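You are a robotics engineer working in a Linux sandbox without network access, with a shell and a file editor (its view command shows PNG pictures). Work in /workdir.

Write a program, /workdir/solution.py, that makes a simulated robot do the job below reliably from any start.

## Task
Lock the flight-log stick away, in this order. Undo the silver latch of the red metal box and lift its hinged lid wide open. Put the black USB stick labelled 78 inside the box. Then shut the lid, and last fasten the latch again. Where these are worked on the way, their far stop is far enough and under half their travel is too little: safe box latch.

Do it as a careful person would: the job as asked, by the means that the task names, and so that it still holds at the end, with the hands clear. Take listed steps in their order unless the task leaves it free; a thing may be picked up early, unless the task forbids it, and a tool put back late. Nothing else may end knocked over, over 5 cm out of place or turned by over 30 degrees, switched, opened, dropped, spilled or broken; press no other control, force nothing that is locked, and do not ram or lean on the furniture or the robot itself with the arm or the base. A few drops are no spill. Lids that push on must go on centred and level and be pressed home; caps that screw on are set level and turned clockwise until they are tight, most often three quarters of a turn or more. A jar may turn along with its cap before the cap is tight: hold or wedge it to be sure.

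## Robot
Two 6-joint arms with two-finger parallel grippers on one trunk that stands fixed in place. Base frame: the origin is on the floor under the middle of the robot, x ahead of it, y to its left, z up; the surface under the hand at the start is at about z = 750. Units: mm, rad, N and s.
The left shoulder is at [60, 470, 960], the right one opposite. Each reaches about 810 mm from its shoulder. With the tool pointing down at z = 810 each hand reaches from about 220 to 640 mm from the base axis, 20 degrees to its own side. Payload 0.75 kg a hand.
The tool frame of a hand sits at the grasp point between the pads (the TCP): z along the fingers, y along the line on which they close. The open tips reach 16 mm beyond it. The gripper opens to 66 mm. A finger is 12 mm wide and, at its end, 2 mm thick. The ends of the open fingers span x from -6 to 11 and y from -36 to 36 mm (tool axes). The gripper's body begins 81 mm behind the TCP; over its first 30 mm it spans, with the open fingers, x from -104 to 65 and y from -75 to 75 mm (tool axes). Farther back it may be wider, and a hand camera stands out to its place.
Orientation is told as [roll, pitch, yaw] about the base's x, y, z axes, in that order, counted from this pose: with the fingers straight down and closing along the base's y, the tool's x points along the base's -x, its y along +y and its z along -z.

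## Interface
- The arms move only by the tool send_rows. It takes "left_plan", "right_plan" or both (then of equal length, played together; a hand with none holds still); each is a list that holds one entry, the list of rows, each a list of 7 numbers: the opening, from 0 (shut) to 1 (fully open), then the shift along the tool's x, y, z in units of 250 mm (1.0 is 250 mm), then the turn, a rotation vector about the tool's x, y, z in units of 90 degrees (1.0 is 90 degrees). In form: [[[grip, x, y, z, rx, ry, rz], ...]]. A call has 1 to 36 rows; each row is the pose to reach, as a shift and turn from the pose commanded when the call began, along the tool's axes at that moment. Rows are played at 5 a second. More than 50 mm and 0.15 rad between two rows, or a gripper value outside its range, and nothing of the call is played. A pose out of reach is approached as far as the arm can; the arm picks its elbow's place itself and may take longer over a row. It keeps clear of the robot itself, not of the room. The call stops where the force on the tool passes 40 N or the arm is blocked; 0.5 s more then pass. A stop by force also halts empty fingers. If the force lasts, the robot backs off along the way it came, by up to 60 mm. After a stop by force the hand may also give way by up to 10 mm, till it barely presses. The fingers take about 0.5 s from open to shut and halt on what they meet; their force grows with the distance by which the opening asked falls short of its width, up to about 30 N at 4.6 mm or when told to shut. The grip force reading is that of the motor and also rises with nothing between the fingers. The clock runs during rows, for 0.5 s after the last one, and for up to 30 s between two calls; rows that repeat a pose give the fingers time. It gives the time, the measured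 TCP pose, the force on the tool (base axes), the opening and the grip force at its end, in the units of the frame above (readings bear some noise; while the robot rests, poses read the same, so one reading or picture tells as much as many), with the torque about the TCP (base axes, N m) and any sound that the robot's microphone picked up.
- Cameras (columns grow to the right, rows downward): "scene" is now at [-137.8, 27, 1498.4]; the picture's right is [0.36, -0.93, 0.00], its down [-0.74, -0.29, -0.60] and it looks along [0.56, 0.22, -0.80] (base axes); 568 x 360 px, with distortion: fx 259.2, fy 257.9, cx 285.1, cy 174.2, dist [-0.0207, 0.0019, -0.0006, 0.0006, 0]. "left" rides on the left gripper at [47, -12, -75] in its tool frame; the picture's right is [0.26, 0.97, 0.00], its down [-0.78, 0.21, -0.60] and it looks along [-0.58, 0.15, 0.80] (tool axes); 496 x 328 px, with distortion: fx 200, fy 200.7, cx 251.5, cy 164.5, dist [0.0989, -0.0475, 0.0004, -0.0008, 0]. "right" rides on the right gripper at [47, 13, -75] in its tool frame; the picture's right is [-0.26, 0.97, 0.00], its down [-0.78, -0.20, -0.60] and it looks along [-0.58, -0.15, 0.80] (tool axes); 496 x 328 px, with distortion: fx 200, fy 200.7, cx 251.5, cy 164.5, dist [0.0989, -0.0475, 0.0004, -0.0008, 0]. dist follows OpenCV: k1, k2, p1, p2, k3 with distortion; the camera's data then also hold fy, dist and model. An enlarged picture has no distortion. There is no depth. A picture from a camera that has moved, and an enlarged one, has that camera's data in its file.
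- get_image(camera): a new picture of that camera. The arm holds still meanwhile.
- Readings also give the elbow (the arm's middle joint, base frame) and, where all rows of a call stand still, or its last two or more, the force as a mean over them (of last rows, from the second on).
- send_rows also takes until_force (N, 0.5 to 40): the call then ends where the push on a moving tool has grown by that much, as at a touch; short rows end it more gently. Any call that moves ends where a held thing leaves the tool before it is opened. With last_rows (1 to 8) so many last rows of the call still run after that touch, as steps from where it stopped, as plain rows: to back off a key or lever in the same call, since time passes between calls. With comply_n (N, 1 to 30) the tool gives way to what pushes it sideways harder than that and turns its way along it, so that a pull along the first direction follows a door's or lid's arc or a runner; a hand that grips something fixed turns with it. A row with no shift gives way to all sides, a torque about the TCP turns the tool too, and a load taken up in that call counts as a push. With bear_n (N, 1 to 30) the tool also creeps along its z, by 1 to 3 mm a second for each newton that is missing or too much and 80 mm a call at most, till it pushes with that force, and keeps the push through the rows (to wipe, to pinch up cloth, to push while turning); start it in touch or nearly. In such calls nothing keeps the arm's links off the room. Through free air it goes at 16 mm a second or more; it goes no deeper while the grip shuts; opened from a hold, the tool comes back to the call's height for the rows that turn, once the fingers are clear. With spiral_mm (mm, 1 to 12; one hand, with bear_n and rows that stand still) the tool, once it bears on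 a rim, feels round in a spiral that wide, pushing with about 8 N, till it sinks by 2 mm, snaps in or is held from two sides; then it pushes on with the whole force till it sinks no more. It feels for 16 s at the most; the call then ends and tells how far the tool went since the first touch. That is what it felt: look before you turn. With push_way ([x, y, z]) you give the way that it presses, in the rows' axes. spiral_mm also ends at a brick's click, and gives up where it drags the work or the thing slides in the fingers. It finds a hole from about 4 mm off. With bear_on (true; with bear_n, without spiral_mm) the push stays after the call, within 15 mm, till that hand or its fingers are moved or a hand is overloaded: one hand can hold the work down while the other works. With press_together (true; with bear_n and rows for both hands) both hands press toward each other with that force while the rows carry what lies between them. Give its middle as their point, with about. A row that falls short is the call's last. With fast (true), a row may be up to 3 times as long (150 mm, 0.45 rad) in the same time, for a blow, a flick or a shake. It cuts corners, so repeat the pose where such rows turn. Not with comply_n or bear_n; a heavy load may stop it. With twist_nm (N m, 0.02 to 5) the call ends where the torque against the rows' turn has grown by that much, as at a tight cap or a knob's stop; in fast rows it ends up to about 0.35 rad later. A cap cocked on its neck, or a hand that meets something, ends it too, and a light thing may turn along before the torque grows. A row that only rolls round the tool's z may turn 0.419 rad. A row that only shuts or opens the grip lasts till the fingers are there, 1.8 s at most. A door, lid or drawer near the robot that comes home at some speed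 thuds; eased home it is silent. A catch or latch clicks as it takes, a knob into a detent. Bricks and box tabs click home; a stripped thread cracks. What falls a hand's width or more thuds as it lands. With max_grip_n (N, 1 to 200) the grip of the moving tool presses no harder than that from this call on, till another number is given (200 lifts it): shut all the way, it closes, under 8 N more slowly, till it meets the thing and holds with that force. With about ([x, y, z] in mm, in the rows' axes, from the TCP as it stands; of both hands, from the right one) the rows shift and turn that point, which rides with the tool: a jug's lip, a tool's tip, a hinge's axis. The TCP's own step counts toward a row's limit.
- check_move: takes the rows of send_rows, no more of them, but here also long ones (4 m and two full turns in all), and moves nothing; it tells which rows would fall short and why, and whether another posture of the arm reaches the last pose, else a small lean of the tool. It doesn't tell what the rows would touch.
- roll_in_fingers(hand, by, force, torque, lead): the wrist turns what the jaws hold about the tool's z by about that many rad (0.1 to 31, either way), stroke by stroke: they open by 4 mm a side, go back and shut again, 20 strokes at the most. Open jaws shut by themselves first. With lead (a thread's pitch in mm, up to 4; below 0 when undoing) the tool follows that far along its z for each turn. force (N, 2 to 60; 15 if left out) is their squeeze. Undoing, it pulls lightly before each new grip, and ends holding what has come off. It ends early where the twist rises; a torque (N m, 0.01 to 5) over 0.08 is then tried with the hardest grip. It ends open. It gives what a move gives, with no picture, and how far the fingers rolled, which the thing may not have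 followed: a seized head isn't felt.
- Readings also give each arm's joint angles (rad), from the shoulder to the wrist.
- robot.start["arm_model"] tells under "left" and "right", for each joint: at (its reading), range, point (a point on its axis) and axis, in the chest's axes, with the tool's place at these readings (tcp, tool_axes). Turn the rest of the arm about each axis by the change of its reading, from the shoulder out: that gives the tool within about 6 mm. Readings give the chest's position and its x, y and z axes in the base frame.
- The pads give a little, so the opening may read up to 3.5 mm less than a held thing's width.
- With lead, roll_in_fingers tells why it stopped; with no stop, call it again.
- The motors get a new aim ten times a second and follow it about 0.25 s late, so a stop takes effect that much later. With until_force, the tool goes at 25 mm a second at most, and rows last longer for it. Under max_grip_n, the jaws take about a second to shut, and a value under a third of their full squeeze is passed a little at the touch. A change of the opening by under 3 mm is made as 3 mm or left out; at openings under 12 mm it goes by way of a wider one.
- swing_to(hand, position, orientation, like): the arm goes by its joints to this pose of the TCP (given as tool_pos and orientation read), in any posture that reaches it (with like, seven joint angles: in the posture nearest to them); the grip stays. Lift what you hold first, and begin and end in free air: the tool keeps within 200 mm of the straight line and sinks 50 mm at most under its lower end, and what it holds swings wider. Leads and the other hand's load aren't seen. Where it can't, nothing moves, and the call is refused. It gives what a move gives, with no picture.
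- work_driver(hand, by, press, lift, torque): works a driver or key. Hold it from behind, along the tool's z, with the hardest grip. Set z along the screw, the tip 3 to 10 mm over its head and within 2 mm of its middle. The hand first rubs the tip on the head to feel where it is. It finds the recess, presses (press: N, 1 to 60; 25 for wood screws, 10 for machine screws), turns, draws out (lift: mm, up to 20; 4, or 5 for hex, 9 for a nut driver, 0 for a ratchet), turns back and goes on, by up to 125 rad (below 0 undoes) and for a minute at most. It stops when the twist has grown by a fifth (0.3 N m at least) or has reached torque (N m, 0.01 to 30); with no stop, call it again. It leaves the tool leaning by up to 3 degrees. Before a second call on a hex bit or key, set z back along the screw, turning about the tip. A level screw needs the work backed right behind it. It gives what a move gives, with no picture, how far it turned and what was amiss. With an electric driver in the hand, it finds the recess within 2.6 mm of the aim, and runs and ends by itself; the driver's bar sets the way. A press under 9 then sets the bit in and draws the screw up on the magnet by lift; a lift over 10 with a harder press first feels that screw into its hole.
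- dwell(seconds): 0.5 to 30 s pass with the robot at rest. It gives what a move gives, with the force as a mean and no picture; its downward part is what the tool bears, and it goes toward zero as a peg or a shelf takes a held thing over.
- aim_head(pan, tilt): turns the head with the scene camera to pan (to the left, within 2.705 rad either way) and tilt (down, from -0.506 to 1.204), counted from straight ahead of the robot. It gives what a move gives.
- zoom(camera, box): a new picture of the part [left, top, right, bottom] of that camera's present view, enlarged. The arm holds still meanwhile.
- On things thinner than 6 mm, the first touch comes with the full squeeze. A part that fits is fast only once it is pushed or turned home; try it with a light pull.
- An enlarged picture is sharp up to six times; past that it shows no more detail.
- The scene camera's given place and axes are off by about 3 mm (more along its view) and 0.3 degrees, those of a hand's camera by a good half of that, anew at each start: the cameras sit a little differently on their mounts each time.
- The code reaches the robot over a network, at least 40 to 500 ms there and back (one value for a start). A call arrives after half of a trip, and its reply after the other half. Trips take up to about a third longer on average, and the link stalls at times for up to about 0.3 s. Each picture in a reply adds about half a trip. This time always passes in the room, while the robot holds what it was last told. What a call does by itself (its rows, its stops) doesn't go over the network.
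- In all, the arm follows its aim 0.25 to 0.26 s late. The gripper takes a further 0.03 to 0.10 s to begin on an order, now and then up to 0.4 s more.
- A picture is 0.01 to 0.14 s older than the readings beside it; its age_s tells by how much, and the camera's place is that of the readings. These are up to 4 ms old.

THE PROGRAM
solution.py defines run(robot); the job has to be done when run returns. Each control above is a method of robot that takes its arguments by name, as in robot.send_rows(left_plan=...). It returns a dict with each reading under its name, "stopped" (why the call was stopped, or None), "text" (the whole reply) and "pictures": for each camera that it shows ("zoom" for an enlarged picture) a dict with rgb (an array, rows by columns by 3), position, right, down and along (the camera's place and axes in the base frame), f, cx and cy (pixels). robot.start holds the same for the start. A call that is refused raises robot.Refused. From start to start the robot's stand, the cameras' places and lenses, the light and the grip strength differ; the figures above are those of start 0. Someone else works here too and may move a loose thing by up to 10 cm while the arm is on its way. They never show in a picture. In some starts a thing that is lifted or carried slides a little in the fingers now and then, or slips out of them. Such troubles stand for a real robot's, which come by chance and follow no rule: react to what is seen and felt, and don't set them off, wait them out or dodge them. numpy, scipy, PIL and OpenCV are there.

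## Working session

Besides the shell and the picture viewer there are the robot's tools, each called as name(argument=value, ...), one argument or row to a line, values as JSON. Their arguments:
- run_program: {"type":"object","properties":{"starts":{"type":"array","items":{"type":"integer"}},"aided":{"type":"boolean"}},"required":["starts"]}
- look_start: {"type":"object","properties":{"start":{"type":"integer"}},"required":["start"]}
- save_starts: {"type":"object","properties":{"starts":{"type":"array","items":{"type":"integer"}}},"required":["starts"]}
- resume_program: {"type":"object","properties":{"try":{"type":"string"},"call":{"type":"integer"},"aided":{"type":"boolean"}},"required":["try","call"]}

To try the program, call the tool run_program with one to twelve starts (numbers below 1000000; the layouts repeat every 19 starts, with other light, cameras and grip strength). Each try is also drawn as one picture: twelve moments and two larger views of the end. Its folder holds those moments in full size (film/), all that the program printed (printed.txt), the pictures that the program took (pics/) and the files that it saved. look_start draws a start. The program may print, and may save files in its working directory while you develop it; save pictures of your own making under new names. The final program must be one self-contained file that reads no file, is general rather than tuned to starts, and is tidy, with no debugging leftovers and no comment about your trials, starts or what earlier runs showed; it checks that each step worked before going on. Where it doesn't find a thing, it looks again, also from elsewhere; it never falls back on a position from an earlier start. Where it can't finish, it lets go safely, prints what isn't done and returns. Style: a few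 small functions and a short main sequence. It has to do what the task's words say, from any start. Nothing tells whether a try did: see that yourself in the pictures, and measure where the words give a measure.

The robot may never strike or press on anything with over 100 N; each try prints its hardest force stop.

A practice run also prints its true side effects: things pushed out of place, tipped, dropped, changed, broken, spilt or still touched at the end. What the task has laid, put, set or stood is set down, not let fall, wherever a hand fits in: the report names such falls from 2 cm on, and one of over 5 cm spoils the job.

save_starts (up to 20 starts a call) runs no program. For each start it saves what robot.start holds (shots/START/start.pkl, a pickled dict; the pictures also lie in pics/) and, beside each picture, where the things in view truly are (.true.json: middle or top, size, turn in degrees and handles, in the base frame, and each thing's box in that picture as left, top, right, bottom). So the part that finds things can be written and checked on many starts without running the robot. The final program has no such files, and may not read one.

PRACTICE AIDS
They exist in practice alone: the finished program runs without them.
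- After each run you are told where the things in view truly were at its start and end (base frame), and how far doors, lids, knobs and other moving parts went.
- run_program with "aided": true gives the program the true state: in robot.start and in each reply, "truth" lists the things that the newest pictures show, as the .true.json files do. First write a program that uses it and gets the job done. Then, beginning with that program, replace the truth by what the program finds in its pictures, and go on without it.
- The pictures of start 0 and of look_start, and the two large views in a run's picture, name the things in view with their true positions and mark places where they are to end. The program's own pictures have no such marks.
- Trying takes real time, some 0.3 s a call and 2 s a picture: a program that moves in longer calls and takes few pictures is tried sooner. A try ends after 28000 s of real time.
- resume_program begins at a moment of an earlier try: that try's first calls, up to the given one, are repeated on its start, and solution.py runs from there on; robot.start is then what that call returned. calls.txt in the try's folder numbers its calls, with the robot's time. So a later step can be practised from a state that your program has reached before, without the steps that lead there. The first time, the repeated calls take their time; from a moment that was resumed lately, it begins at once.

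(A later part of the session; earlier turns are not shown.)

```bash
cd /workdir; cat dev/main.py
```

```text
"""Lock the flight-log stick away: unlatch and open the red box, put the stick in, shut and latch the box.

Poses are 4 x 4 matrices in the base frame; lengths are in mm and angles in degrees.
"""
import itertools

import cv2
import numpy as np
from numpy.linalg import inv, norm
from scipy.ndimage import map_coordinates
from scipy.optimize import least_squares
from scipy.spatial.transform import Rotation

TABLE = 750.0

# The box in its own frame: origin in the middle of the rim, x towards the hinge, z up.
BODY = np.array([[-85, -140, -100], [85, 140, 0]])
LID = np.array([[-87, -142, 0], [87, 142, 3]])
HINGE, LID_OPEN, HANDLE = (88, 0, 0), 100, (-79, 12, 33)
LATCH, LATCH_OPEN = (-98, -90, 5), -90

# The stick's frame lies in the middle of its label, x towards the plug, z up.
STICK_THICKNESS, STICK_MIDDLE = 9, -8
LABEL_CORNERS = np.array([[-10, -7, 0], [10, -7, 0], [10, 7, 0], [-10, 7, 0]])

JOINT_LAG = np.array([0.003, 0.014, 0, 0.008, 0, 0.004, 0])  # rad by which friction holds each joint back
SHOULDER = {'left': np.array([60, 470, 960]), 'right': np.array([60, -470, 960])}


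class Failed(Exception):
    """A step of the job could not be done."""


# ---------------------------------------------------------------- poses

def shift(x=0, y=0, z=0):
    pose = np.eye(4)
    pose[:3, 3] = x, y, z
    return pose


def turn(x=0, y=0, z=0, about=(0, 0, 0)):
    pose = np.eye(4)
    pose[:3, :3] = Rotation.from_rotvec(np.radians([x, y, z])).as_matrix()
    return shift(*about) @ pose @ shift(*np.negative(about))


def apply(pose, points):
    return np.asarray(points, float) @ pose[:3, :3].T + pose[:3, 3]


def place(pose):
    return pose[:3, 3]


def angles(pose):
    return np.degrees(Rotation.from_matrix(pose[:3, :3]).as_rotvec())


def bearing(pose):
    return np.degrees(np.arctan2(pose[1, 0], pose[0, 0]))


def gap(a, b):
    """Shift and turn that lead from pose a to pose b."""
    return np.r_[place(b) - place(a), angles(b @ inv(a))]


def nudge(pose, by):
    """The shift and turn `by`, taken about the origin of `pose`, as a motion of the base frame."""
    return shift(*by[:3]) @ turn(*by[3:], about=place(pose))


DOWN = turn(y=180)
REST = {'left': shift(250, 420, 1120) @ DOWN, 'right': shift(280, -450, 1120) @ DOWN}


# ---------------------------------------------------------------- seeing

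class Picture:
    def __init__(self, reply, motion=np.eye(4)):
        data, = reply['pictures'].values()
        self.rgb, self.focal = data['rgb'], data['f']
        self.lens = (np.array([[data['f'], 0, data['cx']], [0, data.get('fy', data['f']), data['cy']], [0, 0, 1.]]),
                     np.array(data.get('dist', np.zeros(5)), float))
        axes = Rotation.from_matrix(np.c_[data['right'], data['down'], data['along']])
        self.pose = motion @ shift(*data['position']) @ turn(*np.degrees(axes.as_rotvec()))

    def rays(self, pixels):
        """Unit directions in the camera's axes."""
        flat = cv2.undistortPoints(np.reshape(pixels, (-1, 1, 2)).astype(float), *self.lens)[:, 0]
        rays = np.c_[flat, np.ones(len(flat))]
        return rays / norm(rays, axis=1, keepdims=True)

    def pixels(self, points):
        points = apply(inv(self.pose), np.reshape(points, (-1, 3)))
        pixels = cv2.projectPoints(points, np.zeros(3), np.zeros(3), *self.lens)[0][:, 0]
        pixels[norm(points[:, :2], axis=1) > 1.5 * points[:, 2]] = -9
        return pixels

    def colours(self, points):
        pixels = self.pixels(points).astype(np.float32).reshape(*points.shape[:2], 2)
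        return cv2.remap(self.rgb, pixels, None, cv2.INTER_LINEAR).astype(np.float32)

    def plan(self, frame, width, height, scale):
        """View from straight above of the xy plane of `frame`, with `scale` pixels to the mm."""
        x, y = np.meshgrid(*[(np.arange(size * scale) + 0.5) / scale - size / 2 for size in (width, height)])
        return self.colours(apply(frame, np.dstack([x, -y, 0 * x])))


def on_level(camera, rays, height):
    """Where rays of a camera meet the level plane at that height."""
    rays = rays @ camera[:3, :3].T
    return place(camera) + rays * (height - camera[2, 3]) / rays[:, 2:]


def enlarged(robot, camera, overview, point, times):
    size = np.array(overview.rgb.shape[1::-1])
    half = size / times / 2
    middle = np.clip(overview.pixels(point)[0], half, size - half)
    return robot.zoom(camera=camera, box=[int(v) for v in (*(middle - half), *(middle + half))])


def is_red(rgb):
    r, g, b = cv2.split(np.log(rgb + 4))
    return np.uint8(r - g - 0.7 * (g - b) > 0.27)


def red_outline(picture):
    """Rays to the edge of the large red patches, found to a fraction of a pixel."""
    rgb = picture.rgb.astype(np.float32)
    red = cv2.morphologyEx(is_red(cv2.GaussianBlur(rgb, (0, 0), 1)), cv2.MORPH_OPEN, np.ones((3, 3)))
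    red = cv2.morphologyEx(red, cv2.MORPH_CLOSE, np.ones((9, 9)))
    patches = cv2.findContours(red, cv2.RETR_EXTERNAL, cv2.CHAIN_APPROX_NONE)[0]
    least = max(400, 0.15 * max(map(cv2.contourArea, patches), default=0))
    patches = [p[:, 0].astype(float) for p in patches if cv2.contourArea(p) >= least]
    if not patches:
        return None
    edge = np.vstack(patches)[::2]
    across = np.vstack([np.roll(p, -3, 0) - np.roll(p, 3, 0) for p in patches])[::2, ::-1] * (-1, 1)
    across /= norm(across, axis=1, keepdims=True) + 1e-9
    probes = edge[:, None] + np.linspace(-3.5, 3.5, 15)[:, None] * across[:, None]
    colour = np.dstack([map_coordinates(c, probes.T[::-1], order=1, cval=np.nan).T for c in cv2.split(rgb)])
    inner, outer = colour[:, :2].mean(1, keepdims=True), colour[:, -2:].mean(1, keepdims=True)
    share = ((colour - outer) * (inner - outer)).sum(2) / (((inner - outer) ** 2).sum(2) + 1e-9)
    edge += across * (share.clip(-0.2, 1.2).mean(1, keepdims=True) - 0.5) * 7.5
    edge = edge[outer[:, 0, 0] > 0.5 * inner[:, 0, 0]]  # where the dark robot hides the box there is no true edge
    return picture.rays(edge) if len(edge) > 40 else None


CORNERS = np.array(list(itertools.product((0, 1), repeat=3)))
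EDGES = np.array([(i, j) for i, j in itertools.combinations(range(8), 2) if abs(CORNERS[i] - CORNERS[j]).sum() == 1])


def outside(rays, pose, block):
    """The angle in rad by which each ray passes outside a block."""
    corners = apply(pose, block[CORNERS, [0, 1, 2]])
    sides = np.cross(corners[EDGES[:, 0]], corners[EDGES[:, 1]])
    sides = np.vstack([sides, -sides]) / np.tile(norm(sides, axis=1), 2)[:, None]
    sides = sides[(sides @ corners.T).max(1) < 1e-6]
    return (rays @ sides.T).max(1, initial=-1)


def fit_outline(picture, model, spread):
    """Find the changes for which model(changes) = (camera, box, lid angle) explains the red outline.

    Returns them with the share of the outline that they explain.
    """
    rays, changes = red_outline(picture), np.zeros(len(spread))
    if rays is None:
        return changes, 0

    def miss(changes):
        camera, box, lid = model(changes)
        body = inv(camera) @ box
        return picture.focal * np.minimum(outside(rays, body, BODY), outside(rays, body @ turn(y=lid, about=HINGE), LID))

    def cost(changes, pixels):
        misses = miss(changes)
        weight = np.where(misses > 0, 2, -1)
        return np.r_[weight * np.sqrt(np.log1p((misses / weight / pixels) ** 2)), 2 * changes / spread]

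    for pixels in (20, 8, 3, 1):
        changes = least_squares(cost, changes, x_scale=spread, max_nfev=15, args=(pixels,)).x
    return changes, np.mean(1 / (1 + miss(changes) ** 2))


def find_box(robot):
    """The box's pose and the angle of its lid, from the scene camera."""
    for pan in (0.1, 0.5, -0.4):
        robot.aim_head(pan=pan, tilt=0.9)
        overview = Picture(robot.get_image(camera='scene'))
        rays = red_outline(overview)
        if rays is None:
            continue
        outline = on_level(overview.pose, rays, TABLE + 100)
        front = np.percentile(outline[:, 0], 5)
        box = shift(front + 135, np.median(outline[outline[:, 0] < front + 250, 1]), TABLE + 100)
        picture = Picture(enlarged(robot, 'scene', overview, apply(box, (0, 0, 30)), 2.2))
        lid = LID_OPEN
        for _ in range(2):
            changes, share = fit_outline(picture, lambda c: (picture.pose, box @ shift(*c[:2]) @ turn(z=c[2]), lid),
                                         np.array([50, 50, 20]))
            box = box @ shift(*changes[:2]) @ turn(z=changes[2])
            raised_lid = picture.plan(box @ turn(y=LID_OPEN, about=HINGE) @ shift(-15), 120, 260, 0.2)
            lid = LID_OPEN if is_red(raised_lid).mean() > 0.15 else 0
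        if share > 0.3:
            return box, lid
    raise Failed('the red box was not found')


def latch_angle(picture, box):
    """The turn of the latch at which its tongue looks most like bare metal."""
    tongue = np.array([(x, y, 4) for x in range(17, 28) for y in range(-7, 8)])
    turns = np.arange(LATCH_OPEN - 10, 11, 2)
    colours = picture.colours(np.array([apply(box @ shift(*LATCH) @ turn(z=a), tongue) for a in turns])) + 4
    return turns[np.log(colours[..., 0] / colours[..., 1]).mean(1).argmin()]


def draw_label(scale):
    """The white 78 on 25 x 18 mm of black, with `scale` pixels to the mm."""
    ring = np.array([(np.cos(a), np.sin(a)) for a in np.linspace(0, 2 * np.pi, 40)])
    seven = np.array([(41, 36), (109, 36), (107, 48), (88, 72), (72, 102), (63, 128), (60, 145)])
    strokes = [np.int32(s.round()) for s in (seven, ring * (29.5, 27) + (173, 59), ring * (34, 30) + (173, 115))]
    label = cv2.polylines(np.zeros((180, 250), np.float32), strokes, False, 255, 17)
    return cv2.resize(label, None, fx=scale / 10, fy=scale / 10, interpolation=cv2.INTER_AREA)


def find_label(picture, near, reach):
    """Rays to the corners of the stick's label if it lies within reach of the pose `near`, else None."""
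    plan = cv2.pyrDown(picture.plan(near, 2 * reach, 2 * reach, 2).mean(2))
    label = cv2.GaussianBlur(draw_label(1), (0, 0), 0.8)
    grain = np.float32(np.indices(plan.shape).sum(0) % 2 * 12)  # keeps faint patterns from matching
    matches = []
    for angle in range(0, 360, 10):
        turned = cv2.warpAffine(plan, cv2.getRotationMatrix2D((reach - 0.5, reach - 0.5), -angle, 1), plan.shape)
        _, score, _, (u, v) = cv2.minMaxLoc(cv2.matchTemplate(turned + grain, label, cv2.TM_CCOEFF_NORMED))
        matches.append((score, angle, u + 12.5 - reach, reach - v - 9))
    score, angle, x, y = max(matches)
    frame = near @ turn(z=angle) @ shift(x, y)
    try:
        likeness, warp = cv2.findTransformECC(
            cv2.GaussianBlur(draw_label(4), (0, 0), 1.5), picture.plan(frame, 35, 28, 4).mean(2),
            np.float32([[1, 0, 20], [0, 1, 20]]), cv2.MOTION_AFFINE, (3, 60, 1e-5), None, 5)
    except cv2.error:
        return None
    if score < 0.7 or likeness < 0.8:
        return None
    corners = (LABEL_CORNERS[:, :2] * (4, -4) + (49.5, 35.5)) @ warp[:, :2].T + warp[:, 2] - (69.5, 55.5)
    return picture.rays(picture.pixels(apply(frame, np.c_[corners / (4, -4), np.zeros(4)])))


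def stick_pose(camera, rays, height):
    corners = on_level(camera, rays, height)
    along = corners[1] + corners[2] - corners[0] - corners[3]
    return shift(*corners.mean(0)) @ turn(z=np.degrees(np.arctan2(along[1], along[0])))


# ---------------------------------------------------------------- moving

class Hand:
    """One arm. `error` is the shift and turn from where its motors read to where the tool truly is."""

    def __init__(self, robot, side):
        self.robot, self.side, self.reply = robot, side, robot.start
        self.opening, self.error, self.joint_ways = 66, np.zeros(6), np.zeros(7)

    def read(self, name):
        return np.array(self.reply[f'{self.side}_{name}'])

    def pose(self):
        axes = Rotation.from_euler('xyz', self.read('orientation'))
        reading = shift(*self.read('tool_pos')) @ turn(*np.degrees(axes.as_rotvec())) @ DOWN
        return nudge(reading, self.error) @ reading

    def jacobian(self, joints):
        model, pose, points, axes = self.robot.start['arm_model'][self.side], np.eye(4), [], []
        for point, axis, change in zip(model['point'], np.array(model['axis']), joints - model['at']):
            points.append(apply(pose, point))
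            axes.append(pose[:3, :3] @ axis)
            pose = pose @ turn(*np.degrees(axis * change), about=point)
        return np.c_[np.cross(axes, apply(pose, model['tcp']) - points), np.degrees(axes)].T

    def play(self, path, **options):
        """Pass through the poses, leading each joint by its lag. False if the robot stopped on the way."""
        start = last = self.pose()
        joints, rows = self.read('joint angles'), []
        jacobian = self.jacobian(joints)
        lead = jacobian @ (JOINT_LAG * self.joint_ways)
        for pose in path:
            step = np.linalg.pinv(jacobian) @ gap(last, pose)
            joints, last, self.joint_ways = joints + step, pose, np.clip(self.joint_ways + step / 0.003, -1, 1)
            jacobian = self.jacobian(joints)
            change = gap(start, pose) + jacobian @ (JOINT_LAG * self.joint_ways) - lead
            tool_axes = (turn(*-self.error[3:]) @ start)[:3, :3]
            rows.append([self.opening / 66, *change[:3] @ tool_axes / 250, *change[3:] @ start[:3, :3] / 90])
        self.reply = self.robot.send_rows(**{f'{self.side}_plan': [np.array(rows).tolist()]}, **options)
        return not self.reply['stopped']

    def move(self, goal, within=None, step=25):
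        """Go straight to a pose and, given a tolerance, settle there. False if something was in the way."""
        for _ in range(4):
            start = self.pose()
            way = gap(start, goal)
            count = int(max(norm(way[:3]) / step, norm(way[3:]) / 5.5)) + 1
            if not self.play([nudge(start, way * k / count) @ start for k in range(1, min(count, 36) + 1)]):
                return False
            miss = norm(gap(self.pose(), goal)[:3])
            if count <= 36 and (within is None or miss < within or miss > 20):
                break
        return within is None or miss < within + 4

    def fingers(self, opening):
        """Open or shut the fingers and return the width that they come to."""
        self.opening = opening
        self.play([self.pose()] * 3, max_grip_n=22)
        return self.width()

    def width(self):
        return float(self.read('gripper_width'))

    def picture(self, point=None):
        """What the hand's camera sees, enlarged about a point if one is given."""
        motion = nudge(shift(*self.read('tool_pos')), self.error)
        picture = Picture(self.robot.get_image(camera=self.side), motion)
        return picture if point is None else Picture(enlarged(self.robot, self.side, picture, point, 2), motion)

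    def rest(self):
        if self.pose()[2, 3] < TABLE + 170:
            self.move(shift(z=TABLE + 190 - self.pose()[2, 3]) @ self.pose())
        if norm(gap(self.pose(), REST[self.side])) > 25:
            self.move(REST[self.side])


# ---------------------------------------------------------------- the box

def face_box(hand):
    """Bring the hand over the latch and true it up by the box's outline. Returns the box, lid and latch angles."""
    hand.opening = 66
    for _ in range(4):
        box, lid = find_box(hand.robot)
        for height in (150, 70):
            hand.move(box @ shift(*LATCH) @ shift(z=height) @ DOWN, within=3)
            picture, tool = hand.picture(), hand.pose()
            changes, share = fit_outline(picture, lambda c: (nudge(tool, c) @ picture.pose, box, lid),
                                         np.repeat([10, 6], 3))
            if share < 0.35 or norm(changes[:3]) > height / 6:
                break
            hand.error = hand.error + changes
        else:
            return box, lid, latch_angle(hand.picture(apply(box, LATCH)), box)
    raise Failed('the hand could not make out the box')


def set_latch(hand, goal):
    for tries_left in range(3, -1, -1):
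        box, lid, angle = face_box(hand)
        if abs(angle - goal) <= 12:
            return
        if not tries_left:
            raise Failed('the latch could not be turned')
        knob = box @ shift(*LATCH) @ turn(z=angle) @ shift(z=25) @ DOWN
        hand.opening = 26
        if hand.move(shift(z=22) @ knob, within=1.5) and hand.move(knob, within=1.5, step=10):
            if 1.5 < hand.fingers(0) < 9:
                sweep = goal - angle + 6 * np.sign(goal - angle)
                hand.move(turn(z=sweep, about=place(hand.pose())) @ hand.pose())
            hand.fingers(20)
        hand.move(shift(z=60) @ hand.pose())


def handle_grasp(box, lid):
    """The tool on the lid's handle, leaning towards its shoulder and away from the lid's edge."""
    bar = apply(turn(y=lid, about=HINGE), HANDLE)
    return box @ shift(*bar) @ turn(y=lid / 10) @ turn(x=-25) @ turn(z=-90) @ DOWN @ shift(z=-4)


def set_lid(hand, goal):
    box, lid = find_box(hand.robot)
    for _ in range(4):
        grasp = handle_grasp(box, lid)
        hand.opening = 26
        hand.move(shift(z=max(0, grasp[2, 3] + 70 - hand.pose()[2, 3])) @ hand.pose())
        hand.move(shift(z=70) @ grasp)
        if hand.move(shift(z=30) @ grasp, within=3) and hand.move(grasp, within=3, step=12):
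            holding = 1.5 < hand.fingers(0) < 9
            play = shift(*gap(grasp, hand.pose())[:3])
            for part in np.array_split(np.linspace(lid, goal, 33)[1:], 4):
                holding = holding and hand.play([play @ handle_grasp(box, a) for a in part]) and hand.width() > 1.5
            hand.fingers(20)
        hand.move(shift(z=75) @ hand.pose(), within=8)
        hand.move(shift(*apply(box, LATCH)[:2], max(hand.pose()[2, 3], box[2, 3] + 150)) @ DOWN)
        hand.rest()
        if find_box(hand.robot)[1] == goal:
            return
        box, lid, _ = face_box(hand)
    raise Failed('the lid could not be moved')


# ---------------------------------------------------------------- the stick

def true_up(hand, stick, sightings):
    """Correct the hand's error so that all its sightings of the label agree with the stick's pose."""
    label = apply(stick, LABEL_CORNERS)

    def cost(error):
        terms = [(error - hand.error) / np.repeat([12, 4], 3)]
        for age, (tool, camera, rays) in enumerate(reversed(sightings)):
            miss = (on_level(nudge(tool, error) @ camera, rays, stick[2, 3]) - label)[:, :2]
            terms += [miss.mean(0) / (0.5 + 0.5 * age), (miss - miss.mean(0)).ravel() / (0.3 + 0.2 * age)]
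        return np.concatenate(terms)

    hand.error = least_squares(cost, hand.error).x


def grasp_at(side, stick, heading):
    """The tool with its fingertips astride the stick, on the surface under it, and pointing along `heading`."""
    lean, along = (37, -17) if side == 'right' else (0, 0)
    end = np.sign(np.cos(np.radians(heading - bearing(stick))))
    tips = apply(stick, (STICK_MIDDLE + along * end, 0, -STICK_THICKNESS + 6 * np.sin(np.radians(lean))))
    roll, tip = (3, 0) if side == 'right' else (0, -11)
    return shift(*tips) @ turn(x=tip) @ turn(z=heading) @ turn(x=-roll) @ turn(y=-lean) @ turn(z=180) @ DOWN @ shift(z=-16)


def pick(hand, stick):
    """Close in on the stick, look by look, and grip it. False if it has moved or was missed."""
    if hand.side == 'right':
        axis = (bearing(stick) + 20) % 180 - 20
        grasp = grasp_at('right', stick, np.clip(55, axis - 27, axis + 27))
        way = [shift(*back) @ grasp for back in ((-220, -60, 120), (-100, -12, 90), (-50, -20, 50))]
    else:
        grasp = grasp_at('left', stick, (bearing(stick) - 50) % 180 + 50)
        way = [grasp @ shift(z=-back) for back in (170, 140, 70)]
    way.append(grasp @ shift(z=-32))
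    hand.opening, sightings = 44, []
    hand.move(way[0])
    for pose in way[1:]:
        if not hand.move(pose, within=3):
            break
        picture, reading = hand.picture(place(stick)), shift(*hand.read('tool_pos'))
        rays = find_label(picture, stick, 60)
        if rays is None or norm(gap(stick, stick_pose(picture.pose, rays, stick[2, 3]))[:3]) > norm(gap(pose, grasp)[:3]) / 4:
            break
        sightings.append((reading, inv(nudge(reading, hand.error)) @ picture.pose, rays))
        true_up(hand, stick, sightings)
    else:
        hand.move(grasp @ shift(z=-16), within=2, step=10)
        hand.move(shift(z=-2) @ grasp, step=6)
        if 14 < hand.fingers(0) < 30:
            hand.move(shift(z=8) @ grasp @ shift(z=-20), within=5, step=10)
            return True
        hand.fingers(44)
    for pose in reversed(way[:len(sightings) + 1]):
        hand.move(pose)
    return False


def set_down(hand, way, pose):
    """Carry the stick through the poses of `way` and let go of it at `pose`."""
    for goal in [*way, shift(z=15) @ pose]:
        if not hand.move(goal, within=4, step=20) or hand.width() < 12:
            break
    else:
        hand.move(shift(z=-2) @ pose, step=5)
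    hand.fingers(36)
    hand.move(shift(z=8) @ hand.pose() @ shift(z=-30), step=15)


def find_stick(left, right, last):
    """The stick's pose: looked for where it was last, then all over the table, by one camera after the other."""
    spots = [shift(x, y, TABLE + 2 + STICK_THICKNESS) for x in (560, 300) for y in (-100, 280, -480)]
    for hand, stand in ((None, None), (right, (300, -200, 930)), (left, (230, 100, 1000))):
        left.rest()
        right.rest()
        if hand:
            hand.opening = 66
            hand.move(shift(*stand) @ DOWN)
        overview = None if hand else Picture(left.robot.get_image(camera='scene'))
        for spot in spots if last is None else [last, *spots]:
            if hand:
                picture = hand.picture(place(spot))
            else:
                picture = Picture(enlarged(left.robot, 'scene', overview, place(spot), 4.5))
            rays = find_label(picture, spot, 260)
            if rays is not None:
                return stick_pose(picture.pose, rays, spot[2, 3])
    raise Failed('the stick was not found')


def stow_stick(left, right):
    """The right hand fetches the stick and lays it beside the box; the left, which reaches the floor, puts it in."""
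    stick = None
    for _ in range(10):
        stick = find_stick(left, right, stick)
        box, _ = find_box(left.robot)
        if (abs(apply(inv(box), place(stick))[:2]) < BODY[1, :2]).all():
            return
        if norm(place(stick)[:2] - SHOULDER['left'][:2]) < 655:
            right.rest()
            error_at_box, held = left.error, pick(left, stick)
            left.error = error_at_box
            if held:
                stick = box @ shift(-6, 0, -97 + STICK_THICKNESS) @ turn(z=90)
                floor = box @ shift(-6, 0, -97) @ turn(z=-90) @ DOWN @ shift(z=-16)
                set_down(left, [left.pose() @ shift(z=-105), shift(z=130) @ floor], floor)
        else:
            left.rest()
            if pick(right, stick):
                stick = box @ shift(-80, -285, -100 + STICK_THICKNESS) @ turn(z=140)
                beside = grasp_at('right', stick, 140)
                set_down(right, [shift(-70, -35, 0) @ right.pose(), shift(55, -55, 25) @ beside], beside)
    raise Failed('the stick could not be put into the box')


def run(robot):
    left, right = Hand(robot, 'left'), Hand(robot, 'right')
    right.rest()
    set_latch(left, LATCH_OPEN)
    set_lid(left, LID_OPEN)
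    stow_stick(left, right)
    set_lid(left, 0)
    set_latch(left, 0)
    left.rest()
```

```bash
cd /workdir; cat dev/dbg.py; cat dev/p1.py; cat dev/ev.py; cat dev/sl.sh; cat dev/ov.py
```

```text
# ======== development logging (not part of the solution)
import pickle as _pk, builtins as _b, time as _t
np.set_printoptions(suppress=True,linewidth=220,precision=1)
_lf=open('log.txt','w'); _S={'n':0,'log':[],'truth':{},'t':0}
def _p(*a): _b.print('%3d'%_S['n'],*a,file=_lf,flush=True)
class _Logged:
    def __init__(s,robot): s._r=robot; s.start=robot.start; s.Refused=robot.Refused; _S['log'].append(('start',{},robot.start))
    def __getattr__(s,n):
        f=getattr(s._r,n)
        def g(**kw):
            r=f(**kw); _S['n']+=1; _S['log'].append((n,kw,r))
            for t in r.get('truth',[]):
                if t['name'] in ('usb stick','battery safe box','safe box latch','safe box lid') and 'centre' in t:
                    v=round(t['now']) if 'now' in t else (t['centre'],t['yaw'],t['tilt'])
                    if _S['truth'].get(t['name'])!=v: _S['truth'][t['name']]=v; _p('      TRUE',t['name'],v)
            return r
        return g
def _wrap(name,show):
    f=globals()[name]
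    def g(*a,**k):
        t=_t.process_time(); r=f(*a,**k); _p('   ',name,*show(r,*a,**k),'(%.1fs)'%(_t.process_time()-t)); return r
    globals()[name]=g
def _P(T): return None if T is None else np.r_[place(T),bearing(T)]
_play=Hand.play
def _play2(s,path,**k):
    r=_play(s,path,**k); P=s.pose(); e=gap(path[-1],P)
    extra=[l for l in s.reply['text'].split('\n') if l.startswith('heard')]
    _p(s.side[0],s.reply['t'],'n%d'%len(path),place(P).round(),'e',e[:3],'%.1f'%norm(e[3:]),'F',s.read('wrist_force').round().astype(int),'w',s.width(),(s.reply['stopped'] or '')[:110],*extra); return r
Hand.play=_play2
_wrap('find_box',lambda r,*a:(_P(r[0]),'lid %.1f'%r[1]))
_fit=fit_outline
def fit_outline(p,m,s):
    r=_fit(p,m,s)
    _p('    fit',r[0],'%.2f'%r[1])
    return r
_wrap('latch_angle',lambda r,*a:(r,))
_wrap('find_label',lambda r,p,near,reach:(None if r is None else _P(stick_pose(p.pose,r,near[2,3])),))
_wrap('true_up',lambda r,h,*a:(h.error,))
_wrap('face_box',lambda r,h,*a:(h.error,))
_wrap('pick',lambda r,*a:(r,))
_run=run
def run(robot):
    robot=_Logged(robot)
    try: (globals().get('_main') or _run)(robot)
    finally: _pk.dump(_S['log'],open('log.pkl','wb'))
import sys; sys.path.insert(0,'dev')
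from main import *
HAND = np.array([[[-8, -28, -8], [8, 28, 16]], [[-20, -55, -81], [20, 55, -35]], [[-30, -75, -110], [30, 75, -81]],
                 [[-104, -22, -135], [-30, 22, -86]], [[35, -28, -98], [65, 28, -66]], [[-35, -35, -240], [35, 35, -110]]])
HP=np.vstack([list(itertools.product(*np.linspace(a,b,5).T)) for a,b in HAND])
D0=np.array([370,170,850])
DESK=np.array([[[375,-87,750],[455,-19,880]],[[400,-62,880],[418,-44,911]],[[409,-70,800],[680,-15,860]],[[628,-190,795],[760,0,930]],[[575,-228,890],[632,-182,1000]],[[508,-285,1000],[590,-215,1107]],[[660,-470,750],[720,-210,930]]])-D0
WALLS=np.array([[[-110,-140,-100],[-83,140,5]],[[83,-142,-100],[150,142,175]],[[-85,-142,-100],[85,-138,0]],[[-85,138,-100],[85,142,0]]])
PLAT=np.array([[[-500,-700,790],[181,700,818]]])
GATE={'left':(-90,-180,150),'right':(-20,-470,50)}
def grasp_at(stick,yaw,lean,back=0):
    end=np.sign(np.cos(np.radians(yaw-bearing(stick))))
    tips=apply(stick,(STICK_MIDDLE+end*0.46*lean,0,-STICK_THICKNESS+0.1*abs(lean)))
    return shift(*tips)@turn(z=yaw)@turn(y=lean+max(lean,0)*back/270)@DOWN@shift(z=-16-back)
def cands(stick,desk,skews=(0,-14,14,-27,27),leans=(-30,-15,0,15,26,37)):
    blocks=np.vstack([DESK+desk,WALLS+desk,PLAT]); out=[]
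    for side,flip,skew,lean in itertools.product(SHOULDER,(0,180),skews,leans):
        yaw=(bearing(stick)+flip+skew+180)%360-180
        way=[grasp_at(stick,yaw,lean,b) for b in (110,65,32,0)]
        w=np.array([apply(p,(0,0,-200)) for p in way])-SHOULDER[side]
        reach=norm(w,axis=1).max(); j6=np.degrees(np.arctan2(w[-1,1],w[-1,0]))-yaw
        if reach>592 or abs(j6)>160 or abs(yaw)>160 or (side=='left' and abs(lean)>30): continue
        P=np.vstack([apply(p,HP) for p in way])[:,None]
        c=np.maximum(blocks[:,0]-P,P-blocks[:,1]).max(2).min(0)
        score=min(c.min(),25)-0.1*abs(skew)-0.1*abs(lean)-0.1*max(reach-550,0)+(10 if side=='left' else 0)
        out.append((round(score,1),side[0],round(yaw),skew,lean,round(c.min()),int(c.argmin()),round(reach),round(j6)))
    return sorted(out,reverse=True)
if __name__=='__main__':
  for name,desk,c,ax in (('L0 back',D0,(594,-149),86),('L0 front',D0,(290,-115),140),('L2 front',D0-(50,0,0),(240,-115),140),('L1 front',D0-(50,-50,0),(240,-65),140)):
    print(name,cands(shift(*c,761)@turn(z=ax),desk)[:3])
    for dx in (90,60,30,0,-30,-60,-90):
        row=[]
        for dy in (90,60,30,0,-30,-60,-90):
            r=cands(shift(c[0]+dx,c[1]+dy,761)@turn(z=ax),desk) if np.hypot(dx,dy)<110 else []
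            row.append('%s%4d/%3d:%3d'%(r[0][1],r[0][2],r[0][4],min(99,r[0][5])) if r else ' '*13)
        print('%4d'%dx,' | '.join(row))
"""one line per stick event: who moved it, width, from->to"""
import sys,re,glob
for d in sys.argv[1:]:
    L=open(d+'/log.txt').read().split('\n'); prev=None; out=[]; lastw={'l':66,'r':66}
    for i,l in enumerate(L):
        m=re.match(r'\s*(\d+)\s+TRUE usb stick \(\[(.*?)\], (.*?), (.*?)\)',l)
        if m:
            p=[round(float(v)) for v in m[2].split(',')]+[round(float(m[3])),int(m[4])]
            mv=next((x for x in L[i:i+5] if re.match(r'\s*%s [lr] '%m[1],x)),None)
            w=float(re.search(r' w (\S+)',mv)[1]) if mv else 99
            if prev and (w>30 or w<12) and abs(p[0]-prev[0])+abs(p[1]-prev[1])+abs(p[2]-prev[2])>8: out.append('%s:%s %s %s->%s'%(m[1],mv[4] if mv else '-','MOVED' if w>30 else 'LOST',prev,p))
            prev=p
        if 'pick False' in l: out.append('pickF@'+l[:3].strip())
        if 'stopped' in l and 'held thing' not in l: out.append('stop@'+l[:3].strip())
        if 'thud' in l: out.append('thud@'+l[:3].strip())
    print(d.split('/')[-1],' '.join(out)[:600])
#!/bin/bash
# stick-phase part of a log
awk '/find_label/{f=1} f' runs/$1/log.txt | grep -v '  fit \[' | cut -c1-${3:-125} | head -${2:-80}
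import sys,pickle; sys.path.insert(0,'dev')
from main import *
log=pickle.load(open(sys.argv[1]+'/log.pkl','rb')); ims=[]
for i in map(int,sys.argv[3:]):
    p=Picture(log[i][2]); im=p.rgb[:,:,::-1].copy(); r=red_outline(p) if sys.argv[2][0]=='o' else None
    if r is not None:
        for u,v in cv2.projectPoints(r,np.zeros(3),np.zeros(3),*p.lens)[0][:,0]: cv2.circle(im,(int(u+.5),int(v+.5)),1,(0,255,0),-1)
    c=np.zeros((360,568,3),np.uint8); c[:im.shape[0],:im.shape[1]]=im[:360,:568]; cv2.putText(c,str(i),(2,14),0,.5,(0,255,255)); ims.append(c)
n=int(sys.argv[2][1:]); ims+= [ims[0]*0]*(-len(ims)%n)
cv2.imwrite('/tmp/m.png',np.vstack([np.hstack(ims[i:i+n]) for i in range(0,len(ims),n)]))
```

View /workdir/start0/pics/000_scene.png

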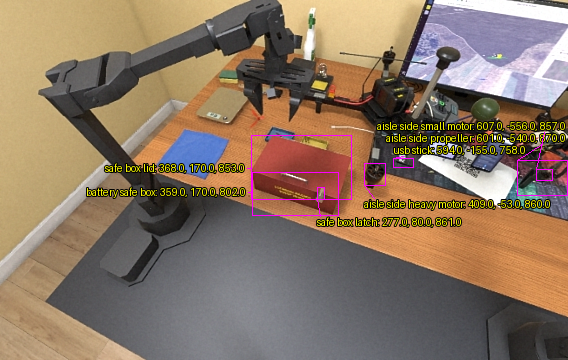

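```bash
cd /workdir; ls runs/012_start0 runs/012_start0/pics | head -80; cat start0/pics/000_scene.true.json 2>/dev/null | head -c 3000; ls shots | head -30; cat dev/s1.py
```

```text
runs/012_start0:
calls.txt
film
film.png
log.pkl
log.txt
pics
printed.txt
shots.pkl
solution.py

runs/012_start0/pics:
000_left.json
000_left.png
000_right.json
000_right.png
000_scene.json
000_scene.png
007_right.json
007_right.png
008_zoom.json
008_zoom.png
012_right.json
012_right.png
013_zoom.json
013_zoom.png
015_right.json
015_right.png
016_zoom.json
016_zoom.png
020_right.json
020_right.png
021_right.json
021_right.png
022_zoom.json
022_zoom.png
025_right.json
025_right.png
026_right.json
026_right.png
027_zoom.json
027_zoom.png
033_right.json
033_right.png
034_right.json
034_right.png
035_zoom.json
035_zoom.png
039_right.json
039_right.png
040_right.json
040_right.png
041_zoom.json
041_zoom.png
043_right.json
043_right.png
044_right.json
044_right.png
045_zoom.json
045_zoom.png
048_right.json
048_right.png
049_right.json
049_right.png
050_zoom.json
050_zoom.png
052_right.json
052_right.png
053_right.json
053_right.png
054_zoom.json
054_zoom.png
061_right.json
061_right.png
062_right.json
062_right.png
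063_zoom.json
063_zoom.png
066_right.json
066_right.png
0
1
10
11
12
13
14
15
16
17
18
2
3
4
5
6
7
8
9

def _main(robot):
    left,right=Hand(robot,'left'),Hand(robot,'right'); right.rest(); right.opening=66
    stick=shift(594.4,-149,762.5)@turn(z=86); sightings=[]; shots=[]
    def T(x,y,z,yaw,lean): return shift(x,y,z)@turn(z=yaw)@turn(y=lean)@DOWN
    right.move(T(360,-250,890,-130,45))
    for p in [(480,-200,860,-130,45),(530,-200,820,-125,42),(565,-195,800,-121,40)]:
        right.move(T(*p),within=3); pic=right.picture(place(stick)); rays=find_label(pic,stick,60)
        if rays is not None:
            reading=shift(*right.read('tool_pos')); sightings.append((reading,inv(nudge(reading,right.error))@pic.pose,rays)); true_up(right,stick,sightings)
    for p in [(530,-200,850,-125,60),(540,-200,880,-125,80),(520,-150,890,-150,80),(500,-190,930,-135,80),(580,-230,880,-100,80),(610,-250,870,-85,70),(520,-260,900,-110,80),
              (420,-280,900,-60,20),(420,-280,900,0,-20),(500,-170,830,10,-55),(540,-160,800,15,-50),(540,-200,830,40,-55),(580,-230,810,65,-52),(480,-260,850,40,-50)]:
        right.move(T(*p),within=4)
        if abs(p[4])>30: shots.append(right.picture()); shots.append(right.picture((650,-130,830)))
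    _pk.dump([(s.rgb,s.pose,s.lens) for s in shots],open('shots.pkl','wb'))
```

```bash
cd /workdir; cat mont.py; cat dev/sv.py; cat dev/tri.py; python3 mont.py 3 1.0 runs/012_start0/pics/021_right.png runs/012_start0/pics/026_right.png runs/012_start0/pics/034_right.png runs/012_start0/pics/040_right.png runs/012_start0/pics/044_right.png runs/012_start0/pics/049_right.png; cat shots/0/pics/000_scene.true.json | head -c 2500
```

```text
import sys
from PIL import Image, ImageDraw
def mont(files,out,cols=2,scale=1.0):
    ims=[Image.open(f).convert('RGB') for f in files]
    w=int(max(i.width for i in ims)*scale); h=int(max(i.height for i in ims)*scale)
    M=Image.new('RGB',(w*cols,h*((len(ims)+cols-1)//cols)))
    for k,(i,f) in enumerate(zip(ims,files)):
        i=i.resize((int(i.width*scale),int(i.height*scale)),Image.LANCZOS)
        ImageDraw.Draw(i).text((3,3),'/'.join(f.split('/')[-3::2]),fill=(0,255,0))
        M.paste(i,((k%cols)*w,(k//cols)*h))
    M.save(out)
if __name__=='__main__':
    mont(sys.argv[3:],'/tmp/m.png',int(sys.argv[1]),float(sys.argv[2]))
import sys,pickle,cv2,numpy as np
S=pickle.load(open('runs/012_start0/shots.pkl','rb')); n=int(sys.argv[1]); sc=float(sys.argv[2]); ims=[]
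for i in map(int,sys.argv[3:]):
    im=(255*(S[i][0][:,:,::-1]/255.)**0.55).astype(np.uint8); im=cv2.resize(im,None,fx=sc,fy=sc,interpolation=cv2.INTER_CUBIC); cv2.putText(im,str(i),(2,14),0,.5,(0,255,255)); ims.append(im)
ims+=[ims[0]*0]*(-len(ims)%n)
cv2.imwrite('/tmp/m.png',np.vstack([np.hstack(ims[i:i+n]) for i in range(0,len(ims),n)]))
import sys,pickle; sys.path.insert(0,'dev')
from main import *
np.set_printoptions(suppress=True,precision=0)
S=pickle.load(open('runs/012_start0/shots.pkl','rb')); O={5:(0,0),11:(992,0),7:(0,648),13:(992,648)}
P={'label':{5:(577,600),11:(1290,550),7:(530,1190),13:(1403,1205)},'piBL':{5:(468,337),11:(1418,288),7:(470,972),13:(1437,977)},'piTL':{5:(443,243),11:(1408,178),7:(455,912),13:(1428,893)},
'piTR':{5:(747,148),13:(1703,874)},'piBR':{5:(735,240),11:(1680,370),13:(1692,965)},'led':{5:(707,95),11:(1646,169),7:(670,819),13:(1658,826)},'blue':{5:(395,210),11:(1398,112),7:(420,877),13:(1402,858)},
'red':{5:(603,270),11:(1492,310),13:(1545,948)},'sma':{11:(1430,50),7:(712,762),13:(1615,738)},'upBL':{7:(617,810),13:(1534,782)},'upBR':{11:(1572,110),13:(1703,757)},'upTL':{7:(612,718),13:(1518,672)},
'esc':{5:(180,215),7:(257,857),13:(1270,816)},'armb':{5:(222,374),11:(1265,178),7:(270,980),13:(1256,948)},'rib':{5:(880,140),11:(1790,290),13:(1803,880)},'ledboxBL':{5:(683,155),11:(1620,235),7:(652,862),13:(1638,873)},'ledboxBR':{5:(785,122),7:(733,838),13:(1735,865)},'blackBL':{5:(623,122),11:(1565,150),13:(1586,835)},'matcorner':{11:(1095,368),7:(160,1222),13:(1108,1157)}}
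names=list(P); views=list(O)
def res(x):
    out=[x[:24]/np.tile([2,2,2,1,1,1],4)]; X=x[24:].reshape(-1,3)
    for n,p in zip(names,X):
        for v,uv in P[n].items():
            T=S[v][1]; T=nudge(T,x[6*views.index(v):][:6])@T; q=apply(inv(T),p); K=S[v][2][0]
            out.append((K@(q/q[2]))[:2]-((np.array(uv)-O[v]+.5)/2-.5))
    out.append((X[0]-(594.4,-149,762.5))*2)
    return np.concatenate(out)/1.5
r=least_squares(res,np.r_[np.zeros(24),np.tile((650,-120,830),len(names))],loss='soft_l1'); print(r.x[:24].reshape(4,6),r.cost)
for n,p in zip(names,r.x[24:].reshape(-1,3)): print(n,p)
{"time_s": 0.0, "things": [{"name": "safe box latch", "centre": [277.0, 80.0, 861.0], "handles": [[272.0, 80.0, 867.0]], "moves": "turns", "axis": [0.0, 0.0, -1.0], "pivot": [272.0, 80.0, 855.0], "now": 0.0, "shut_open": [0.0, 90.0], "box": [317, 187, 324, 199]}, {"name": "safe box lid", "centre": [368.0, 170.0, 853.0], "handles": [[291.0, 170.0, 883.0]], "moves": "turns", "axis": [0.0, 1.0, 0.0], "pivot": [458.0, 170.0, 850.0], "now": -0.0, "shut_open": [0.0, 100.0], "box": [251, 135, 351, 199]}, {"name": "usb stick", "centre": [594.0, -155.0, 758.0], "size": [20.0, 10.0, 71.0], "yaw": -4.0, "tilt": 90, "foot_top_z": [753.0, 762.0], "box": [393, 158, 413, 167]}, {"name": "battery safe box", "centre": [359.0, 170.0, 802.0], "size": [280.0, 191.0, 105.0], "yaw": -90.0, "tilt": 0, "foot_top_z": [750.0, 855.0], "box": [252, 172, 338, 215]}, {"name": "propeller nut", "centre": [409.0, -53.0, 907.0], "size": [13.0, 11.0, 8.0], "yaw": -90.0, "tilt": 0, "foot_top_z": [903.0, 911.0]}, {"name": "aisle side heavy motor", "centre": [409.0, -53.0, 860.0], "handles": [[409.0, -53.0, 852.0]], "moves": "turns", "axis": [0.0, 0.0, 1.0], "pivot": [409.0, -53.0, 842.0], "now": -0.0, "shut_open": [0.0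, 360.0], "box": [364, 163, 385, 185]}, {"name": "aisle side propeller", "centre": [601.0, -540.0, 870.0], "size": [141.0, 150.0, 8.0], "yaw": -90.0, "tilt": 0, "foot_top_z": [866.0, 874.0], "box": [517, 160, 567, 195]}, {"name": "aisle side small motor", "centre": [607.0, -556.0, 857.0], "handles": [[607.0, -556.0, 860.0]], "moves": "turns", "axis": [0.0, 0.0, 1.0], "pivot": [607.0, -556.0, 850.0], "now": 0.0, "shut_open": [0.0, 360.0], "box": [536, 169, 552, 180]}]}
```

View /tmp/m.png

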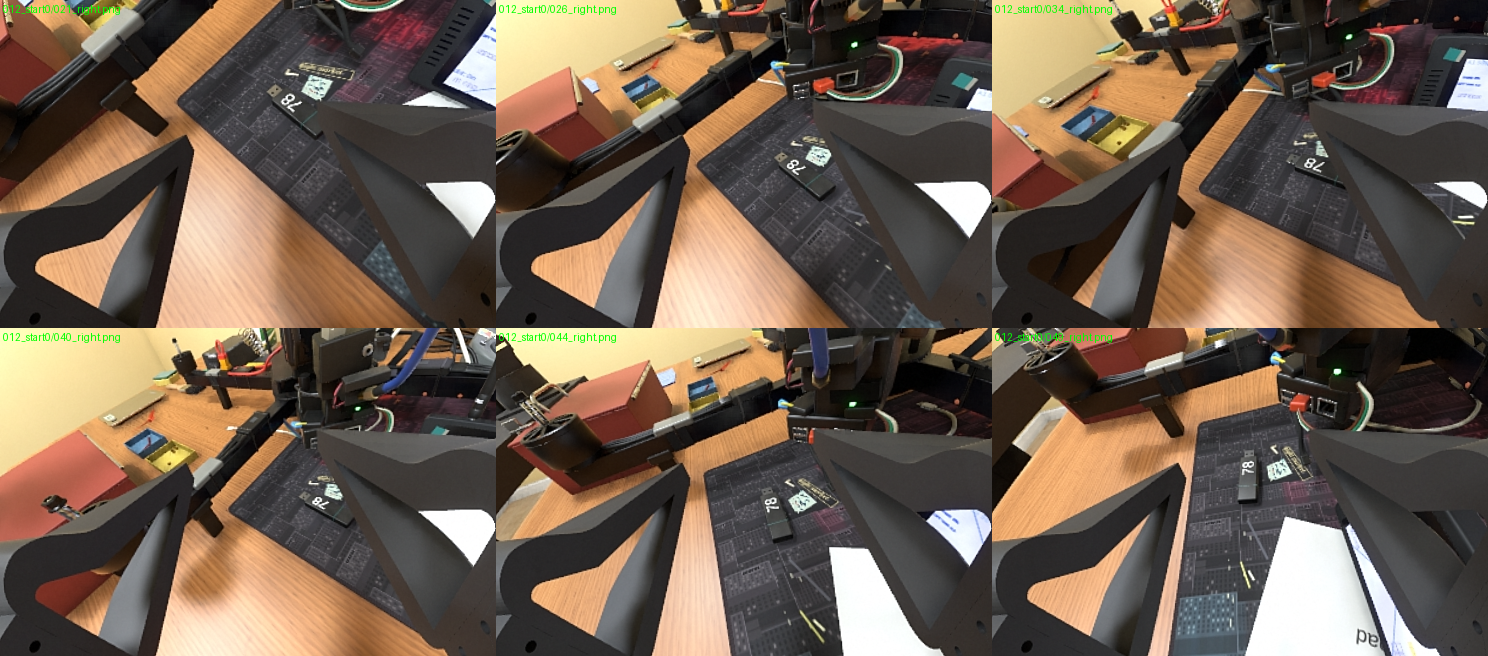

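```bash
cd /workdir; dev/sl.sh 010_start2 75 135
```

```text
 50     find_label [ 546.7 -145.1  761.    86.4] (0.6s)
 53     find_box [319.4 177.1 850.   -0.3] lid 100.0 (0.1s)
 54 r 72.8 n23 [ 322. -238.  889.] e [ 2.9 -0.3  0.4] 1.2 F [ 3 -1  6] w 44.0 
 55 r 74.7 n6 [ 436. -191.  853.] e [-3.8 -1.2 -5. ] 0.3 F [-13  -5   3] w 44.0 
 56 r 75.8 n1 [ 441. -189.  858.] e [ 1.4  1.4 -0.1] 0.5 F [-8 -1 -1] w 44.0 
 58     find_label [ 550.7 -155.3  761.    82.8] (0.0s)
 58     true_up [ 2.3  4.  -3.3  0.4  0.8  3.7] (0.0s)
 59 r 77.7 n3 [ 490. -199.  819.] e [ 0.5 -1.1  0.5] 0.2 F [-12  -5   6] w 44.0 
 61     find_label [ 546.8 -148.5  761.    86.5] (0.0s)
 61     true_up [ 1.4  9.8  0.8 -2.   1.3  2.9] (0.0s)
 62       TRUE usb stick ([583.0, -92.0, 758.0], -3.0, 90)
 62 r 79.2 n2 [ 529. -195.  791.] e [ 0.8 -1.1 -2.9] 0.3 F [-13  -4   7] w 44.0 
 63 r 80.2 n1 [ 529. -192.  791.] e [ 0.3  1.4 -3. ] 0.4 F [13  4 -9] w 44.0 
 64 r 81.1 n1 [ 527. -194.  792.] e [-1.6  0.  -2.4] 0.4 F [ 13   4 -10] w 44.0 
 66     find_label None (0.0s)
 67 r 82.7 n2 [ 492. -198.  820.] e [ 2.8 -0.2  1.6] 0.1 F [12  5 -9] w 44.0 
 68 r 83.9 n3 [ 439. -191.  859.] e [-0.7 -1.3  0.3] 0.1 F [13  5 -7] w 44.0 
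 69 r 85.8 n6 [ 323. -237.  890.] e [3.1 0.6 1.4] 0.7 F [13  6 -3] w 44.0 
 69     pick False (0.1s)
 70 r 87.1 n3 [ 318. -236.  941.] e [-5.   1.1  1.1] 0.5 F [ -1   1 -10] w 44.0 
 71 r 92.3 n23 [ 276. -453. 1117.] e [-4.4 -2.7 -3.3] 1.2 F [ 0  2 -9] w 44.0 
 73     find_label [585.5 -81.3 761.   87.2] (0.6s)
 76     find_box [319.5 177.  850.   -0.2] lid 100.0 (0.1s)
 77 r 100.3 n23 [ 364. -178.  887.] e [ 5.4 -3.5 -1.8] 0.9 F [-9 -8  2] w 44.0 
 78 r 102.1 n6 [ 478. -127.  858.] e [-1.2 -0.6 -0.7] 0.5 F [-13  -7   3] w 44.0 
 80     find_label [585.4 -79.8 761.   87.8] (0.0s)
 80     true_up [ 2.7  5.9 -2.7 -0.5  1.1  3.2] (0.0s)
 81 r 103.8 n3 [ 529. -133.  817.] e [-0.2  1.5 -1. ] 0.5 F [-15  -8   4] w 44.0 
 83     find_label [586.6 -82.  761.   87.3] (0.0s)
 83     true_up [ 1.   7.5 -3.5 -1.   0.4  3. ] (0.0s)
 84 r 105.4 n2 [ 566. -130.  793.] e [-2.   0.2 -1.2] 0.3 F [-17  -9   4] w 44.0 
 86     find_label [585.5 -81.4 761.   87.3] (0.0s)
 86     true_up [ 0.9  7.7 -4.  -1.   0.2  2.9] (0.0s)
 87 r 107.2 n2 [ 571. -123.  782.] e [-2.1 -0.6  0.6] 0.8 F [13  6 -3] w 44.0 stopped in row 2 (right hand): the force on the tool pass
 88 r 108.6 n4 [ 574. -120.  776.] e [-4.9 -5.5 10.1] 0.9 F [14  7 -5] w 44.0 stopped in row 4 (right hand): the force on the tool pass
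 89 r 111.1 n3 [ 573. -121.  776.] e [-0.6 -0.8 -0.2] 0.4 F [10  6 -5] w 0.0 
 90 r 112.5 n3 [ 573. -121.  776.] e [-0.3 -0.3 -0.6] 0.4 F [ 4  3 -5] w 43.8 
 91 r 113.4 n1 [ 568. -134.  797.] e [-0.1 -3.7  3. ] 0.2 F [16 10 -8] w 43.8 
 92 r 114.4 n2 [ 530. -135.  820.] e [ 1.5 -0.3  2. ] 0.3 F [17  8 -7] w 43.8 
 93 r 115.9 n3 [ 475. -124.  860.] e [-4.   2.1  2.1] 0.4 F [13  8 -6] w 43.8 
 94 r 117.8 n6 [ 362. -174.  890.] e [3.1 0.  1.4] 0.4 F [12  9 -4] w 43.8 
 94     pick False (0.2s)
 95 r 119.1 n3 [ 361. -175.  940.] e [-0.7 -1.2  0.1] 0.2 F [ -1   1 -11] w 43.8 
 96 r 124.5 n23 [ 275. -455. 1115.] e [-5.  -5.  -4.6] 2.1 F [  1   2 -10] w 43.8 
 98     find_label [585.7 -81.4 761.   87.7] (0.4s)
101     find_box [319.6 177.  850.   -0.2] lid 100.0 (0.1s)
102 r 132.0 n22 [ 361. -180.  886.] e [ 1.9 -5.3 -2.7] 1.2 F [-10 -10   4] w 43.8 
103 r 133.9 n6 [ 483. -126.  857.] e [ 3.6 -0.  -1.7] 0.5 F [-15  -8   2] w 43.8 
104 r 134.7 n1 [ 477. -127.  852.] e [-2.  -0.1 -6.5] 1.0 F [15  8 -7] w 43.8 
105 r 135.8 n1 [ 479. -125.  859.] e [-0.5  1.   0.8] 0.2 F [15 10 -6] w 43.8 
107     find_label [585.8 -79.4 761.   87.7] (0.0s)
107     true_up [ 2.4  4.4 -4.7 -0.3  0.7  3.3] (0.0s)
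108 r 137.6 n3 [ 530. -136.  824.] e [ 0.9 -1.4  5.8] 0.8 F [-15  -7   4] w 43.8 
109 r 138.5 n1 [ 529. -134.  820.] e [0.  0.4 1.5] 0.2 F [-16  -9   4] w 43.8 
111     find_label [586.  -83.5 761.   87.7] (0.0s)
111     true_up [ 1.4  7.6 -2.1 -1.6  0.8  2.8] (0.0s)
112 r 140.0 n2 [ 569. -130.  794.] e [-0.2  0.2 -0.2] 0.3 F [-16  -7   6] w 43.8 
114     find_label [585.8 -81.8 761.   87.5] (0.0s)
114     true_up [ 1.3  8.  -1.9 -1.9  0.7  2.9] (0.0s)
115 r 141.5 n2 [ 574. -121.  779.] e [-0.4  1.3 -1.8] 0.6 F [-16  -8   6] w 43.8 
116 r 142.4 n1 [ 574. -121.  778.] e [-0.1  1.1 -2.6] 0.1 F [15  8 -6] w 43.8 
117 r 143.2 n1 [ 573. -122.  777.] e [-1.1  0.5 -3.6] 0.2 F [ 16  12 -10] w 43.8 
118 r 144.1 n1 [ 572. -122.  777.] e [-2.6  0.1 -3.6] 0.6 F [ 14  10 -11] w 43.8 
119 r 145.5 n3 [ 579. -117.  778.] e [-0.9 -2.5 12.1] 0.6 F [13  6 -3] w 43.8 stopped in row 3 (right hand): the force on the tool pass
120 r 147.9 n3 [ 578. -118.  778.] e [-0.6 -0.7 -0.5] 0.4 F [11  4 -3] w 0.0 
121 r 149.5 n3 [ 578. -118.  778.] e [-0.1 -0.1 -0.1] 0.2 F [ 8  3 -4] w 44.0 
122 r 150.4 n1 [ 570. -133.  796.] e [ 1.4 -2.6  2.3] 0.6 F [17  9 -8] w 44.0 
123 r 151.6 n2 [ 527. -135.  818.] e [-2.4 -0.9 -0.4] 0.6 F [16  8 -9] w 44.0 
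124 r 152.8 n3 [ 483. -127.  858.] e [ 3.7 -0.4 -0.1] 0.1 F [16  8 -7] w 44.0 
125 r 154.7 n6 [ 358. -173.  893.] e [-1.9  1.4  4.9] 0.6 F [12  7 -4] w 44.0 
125     pick False (0.2s)
126 r 155.9 n2 [ 355. -174.  940.] e [-2.8 -0.8 -0.3] 0.1 F [ 1 -1 -9] w 44.0 
127 r 161.1 n23 [ 277. -454. 1115.] e [-3.1 -3.7 -5.3] 2.0 F [ 1  1 -8] w 44.0 
129     find_label [585.7 -81.4 761.   87.7] (0.5s)
132     find_box [319.7 177.2 850.   -0.3] lid 100.0 (0.1s)
```

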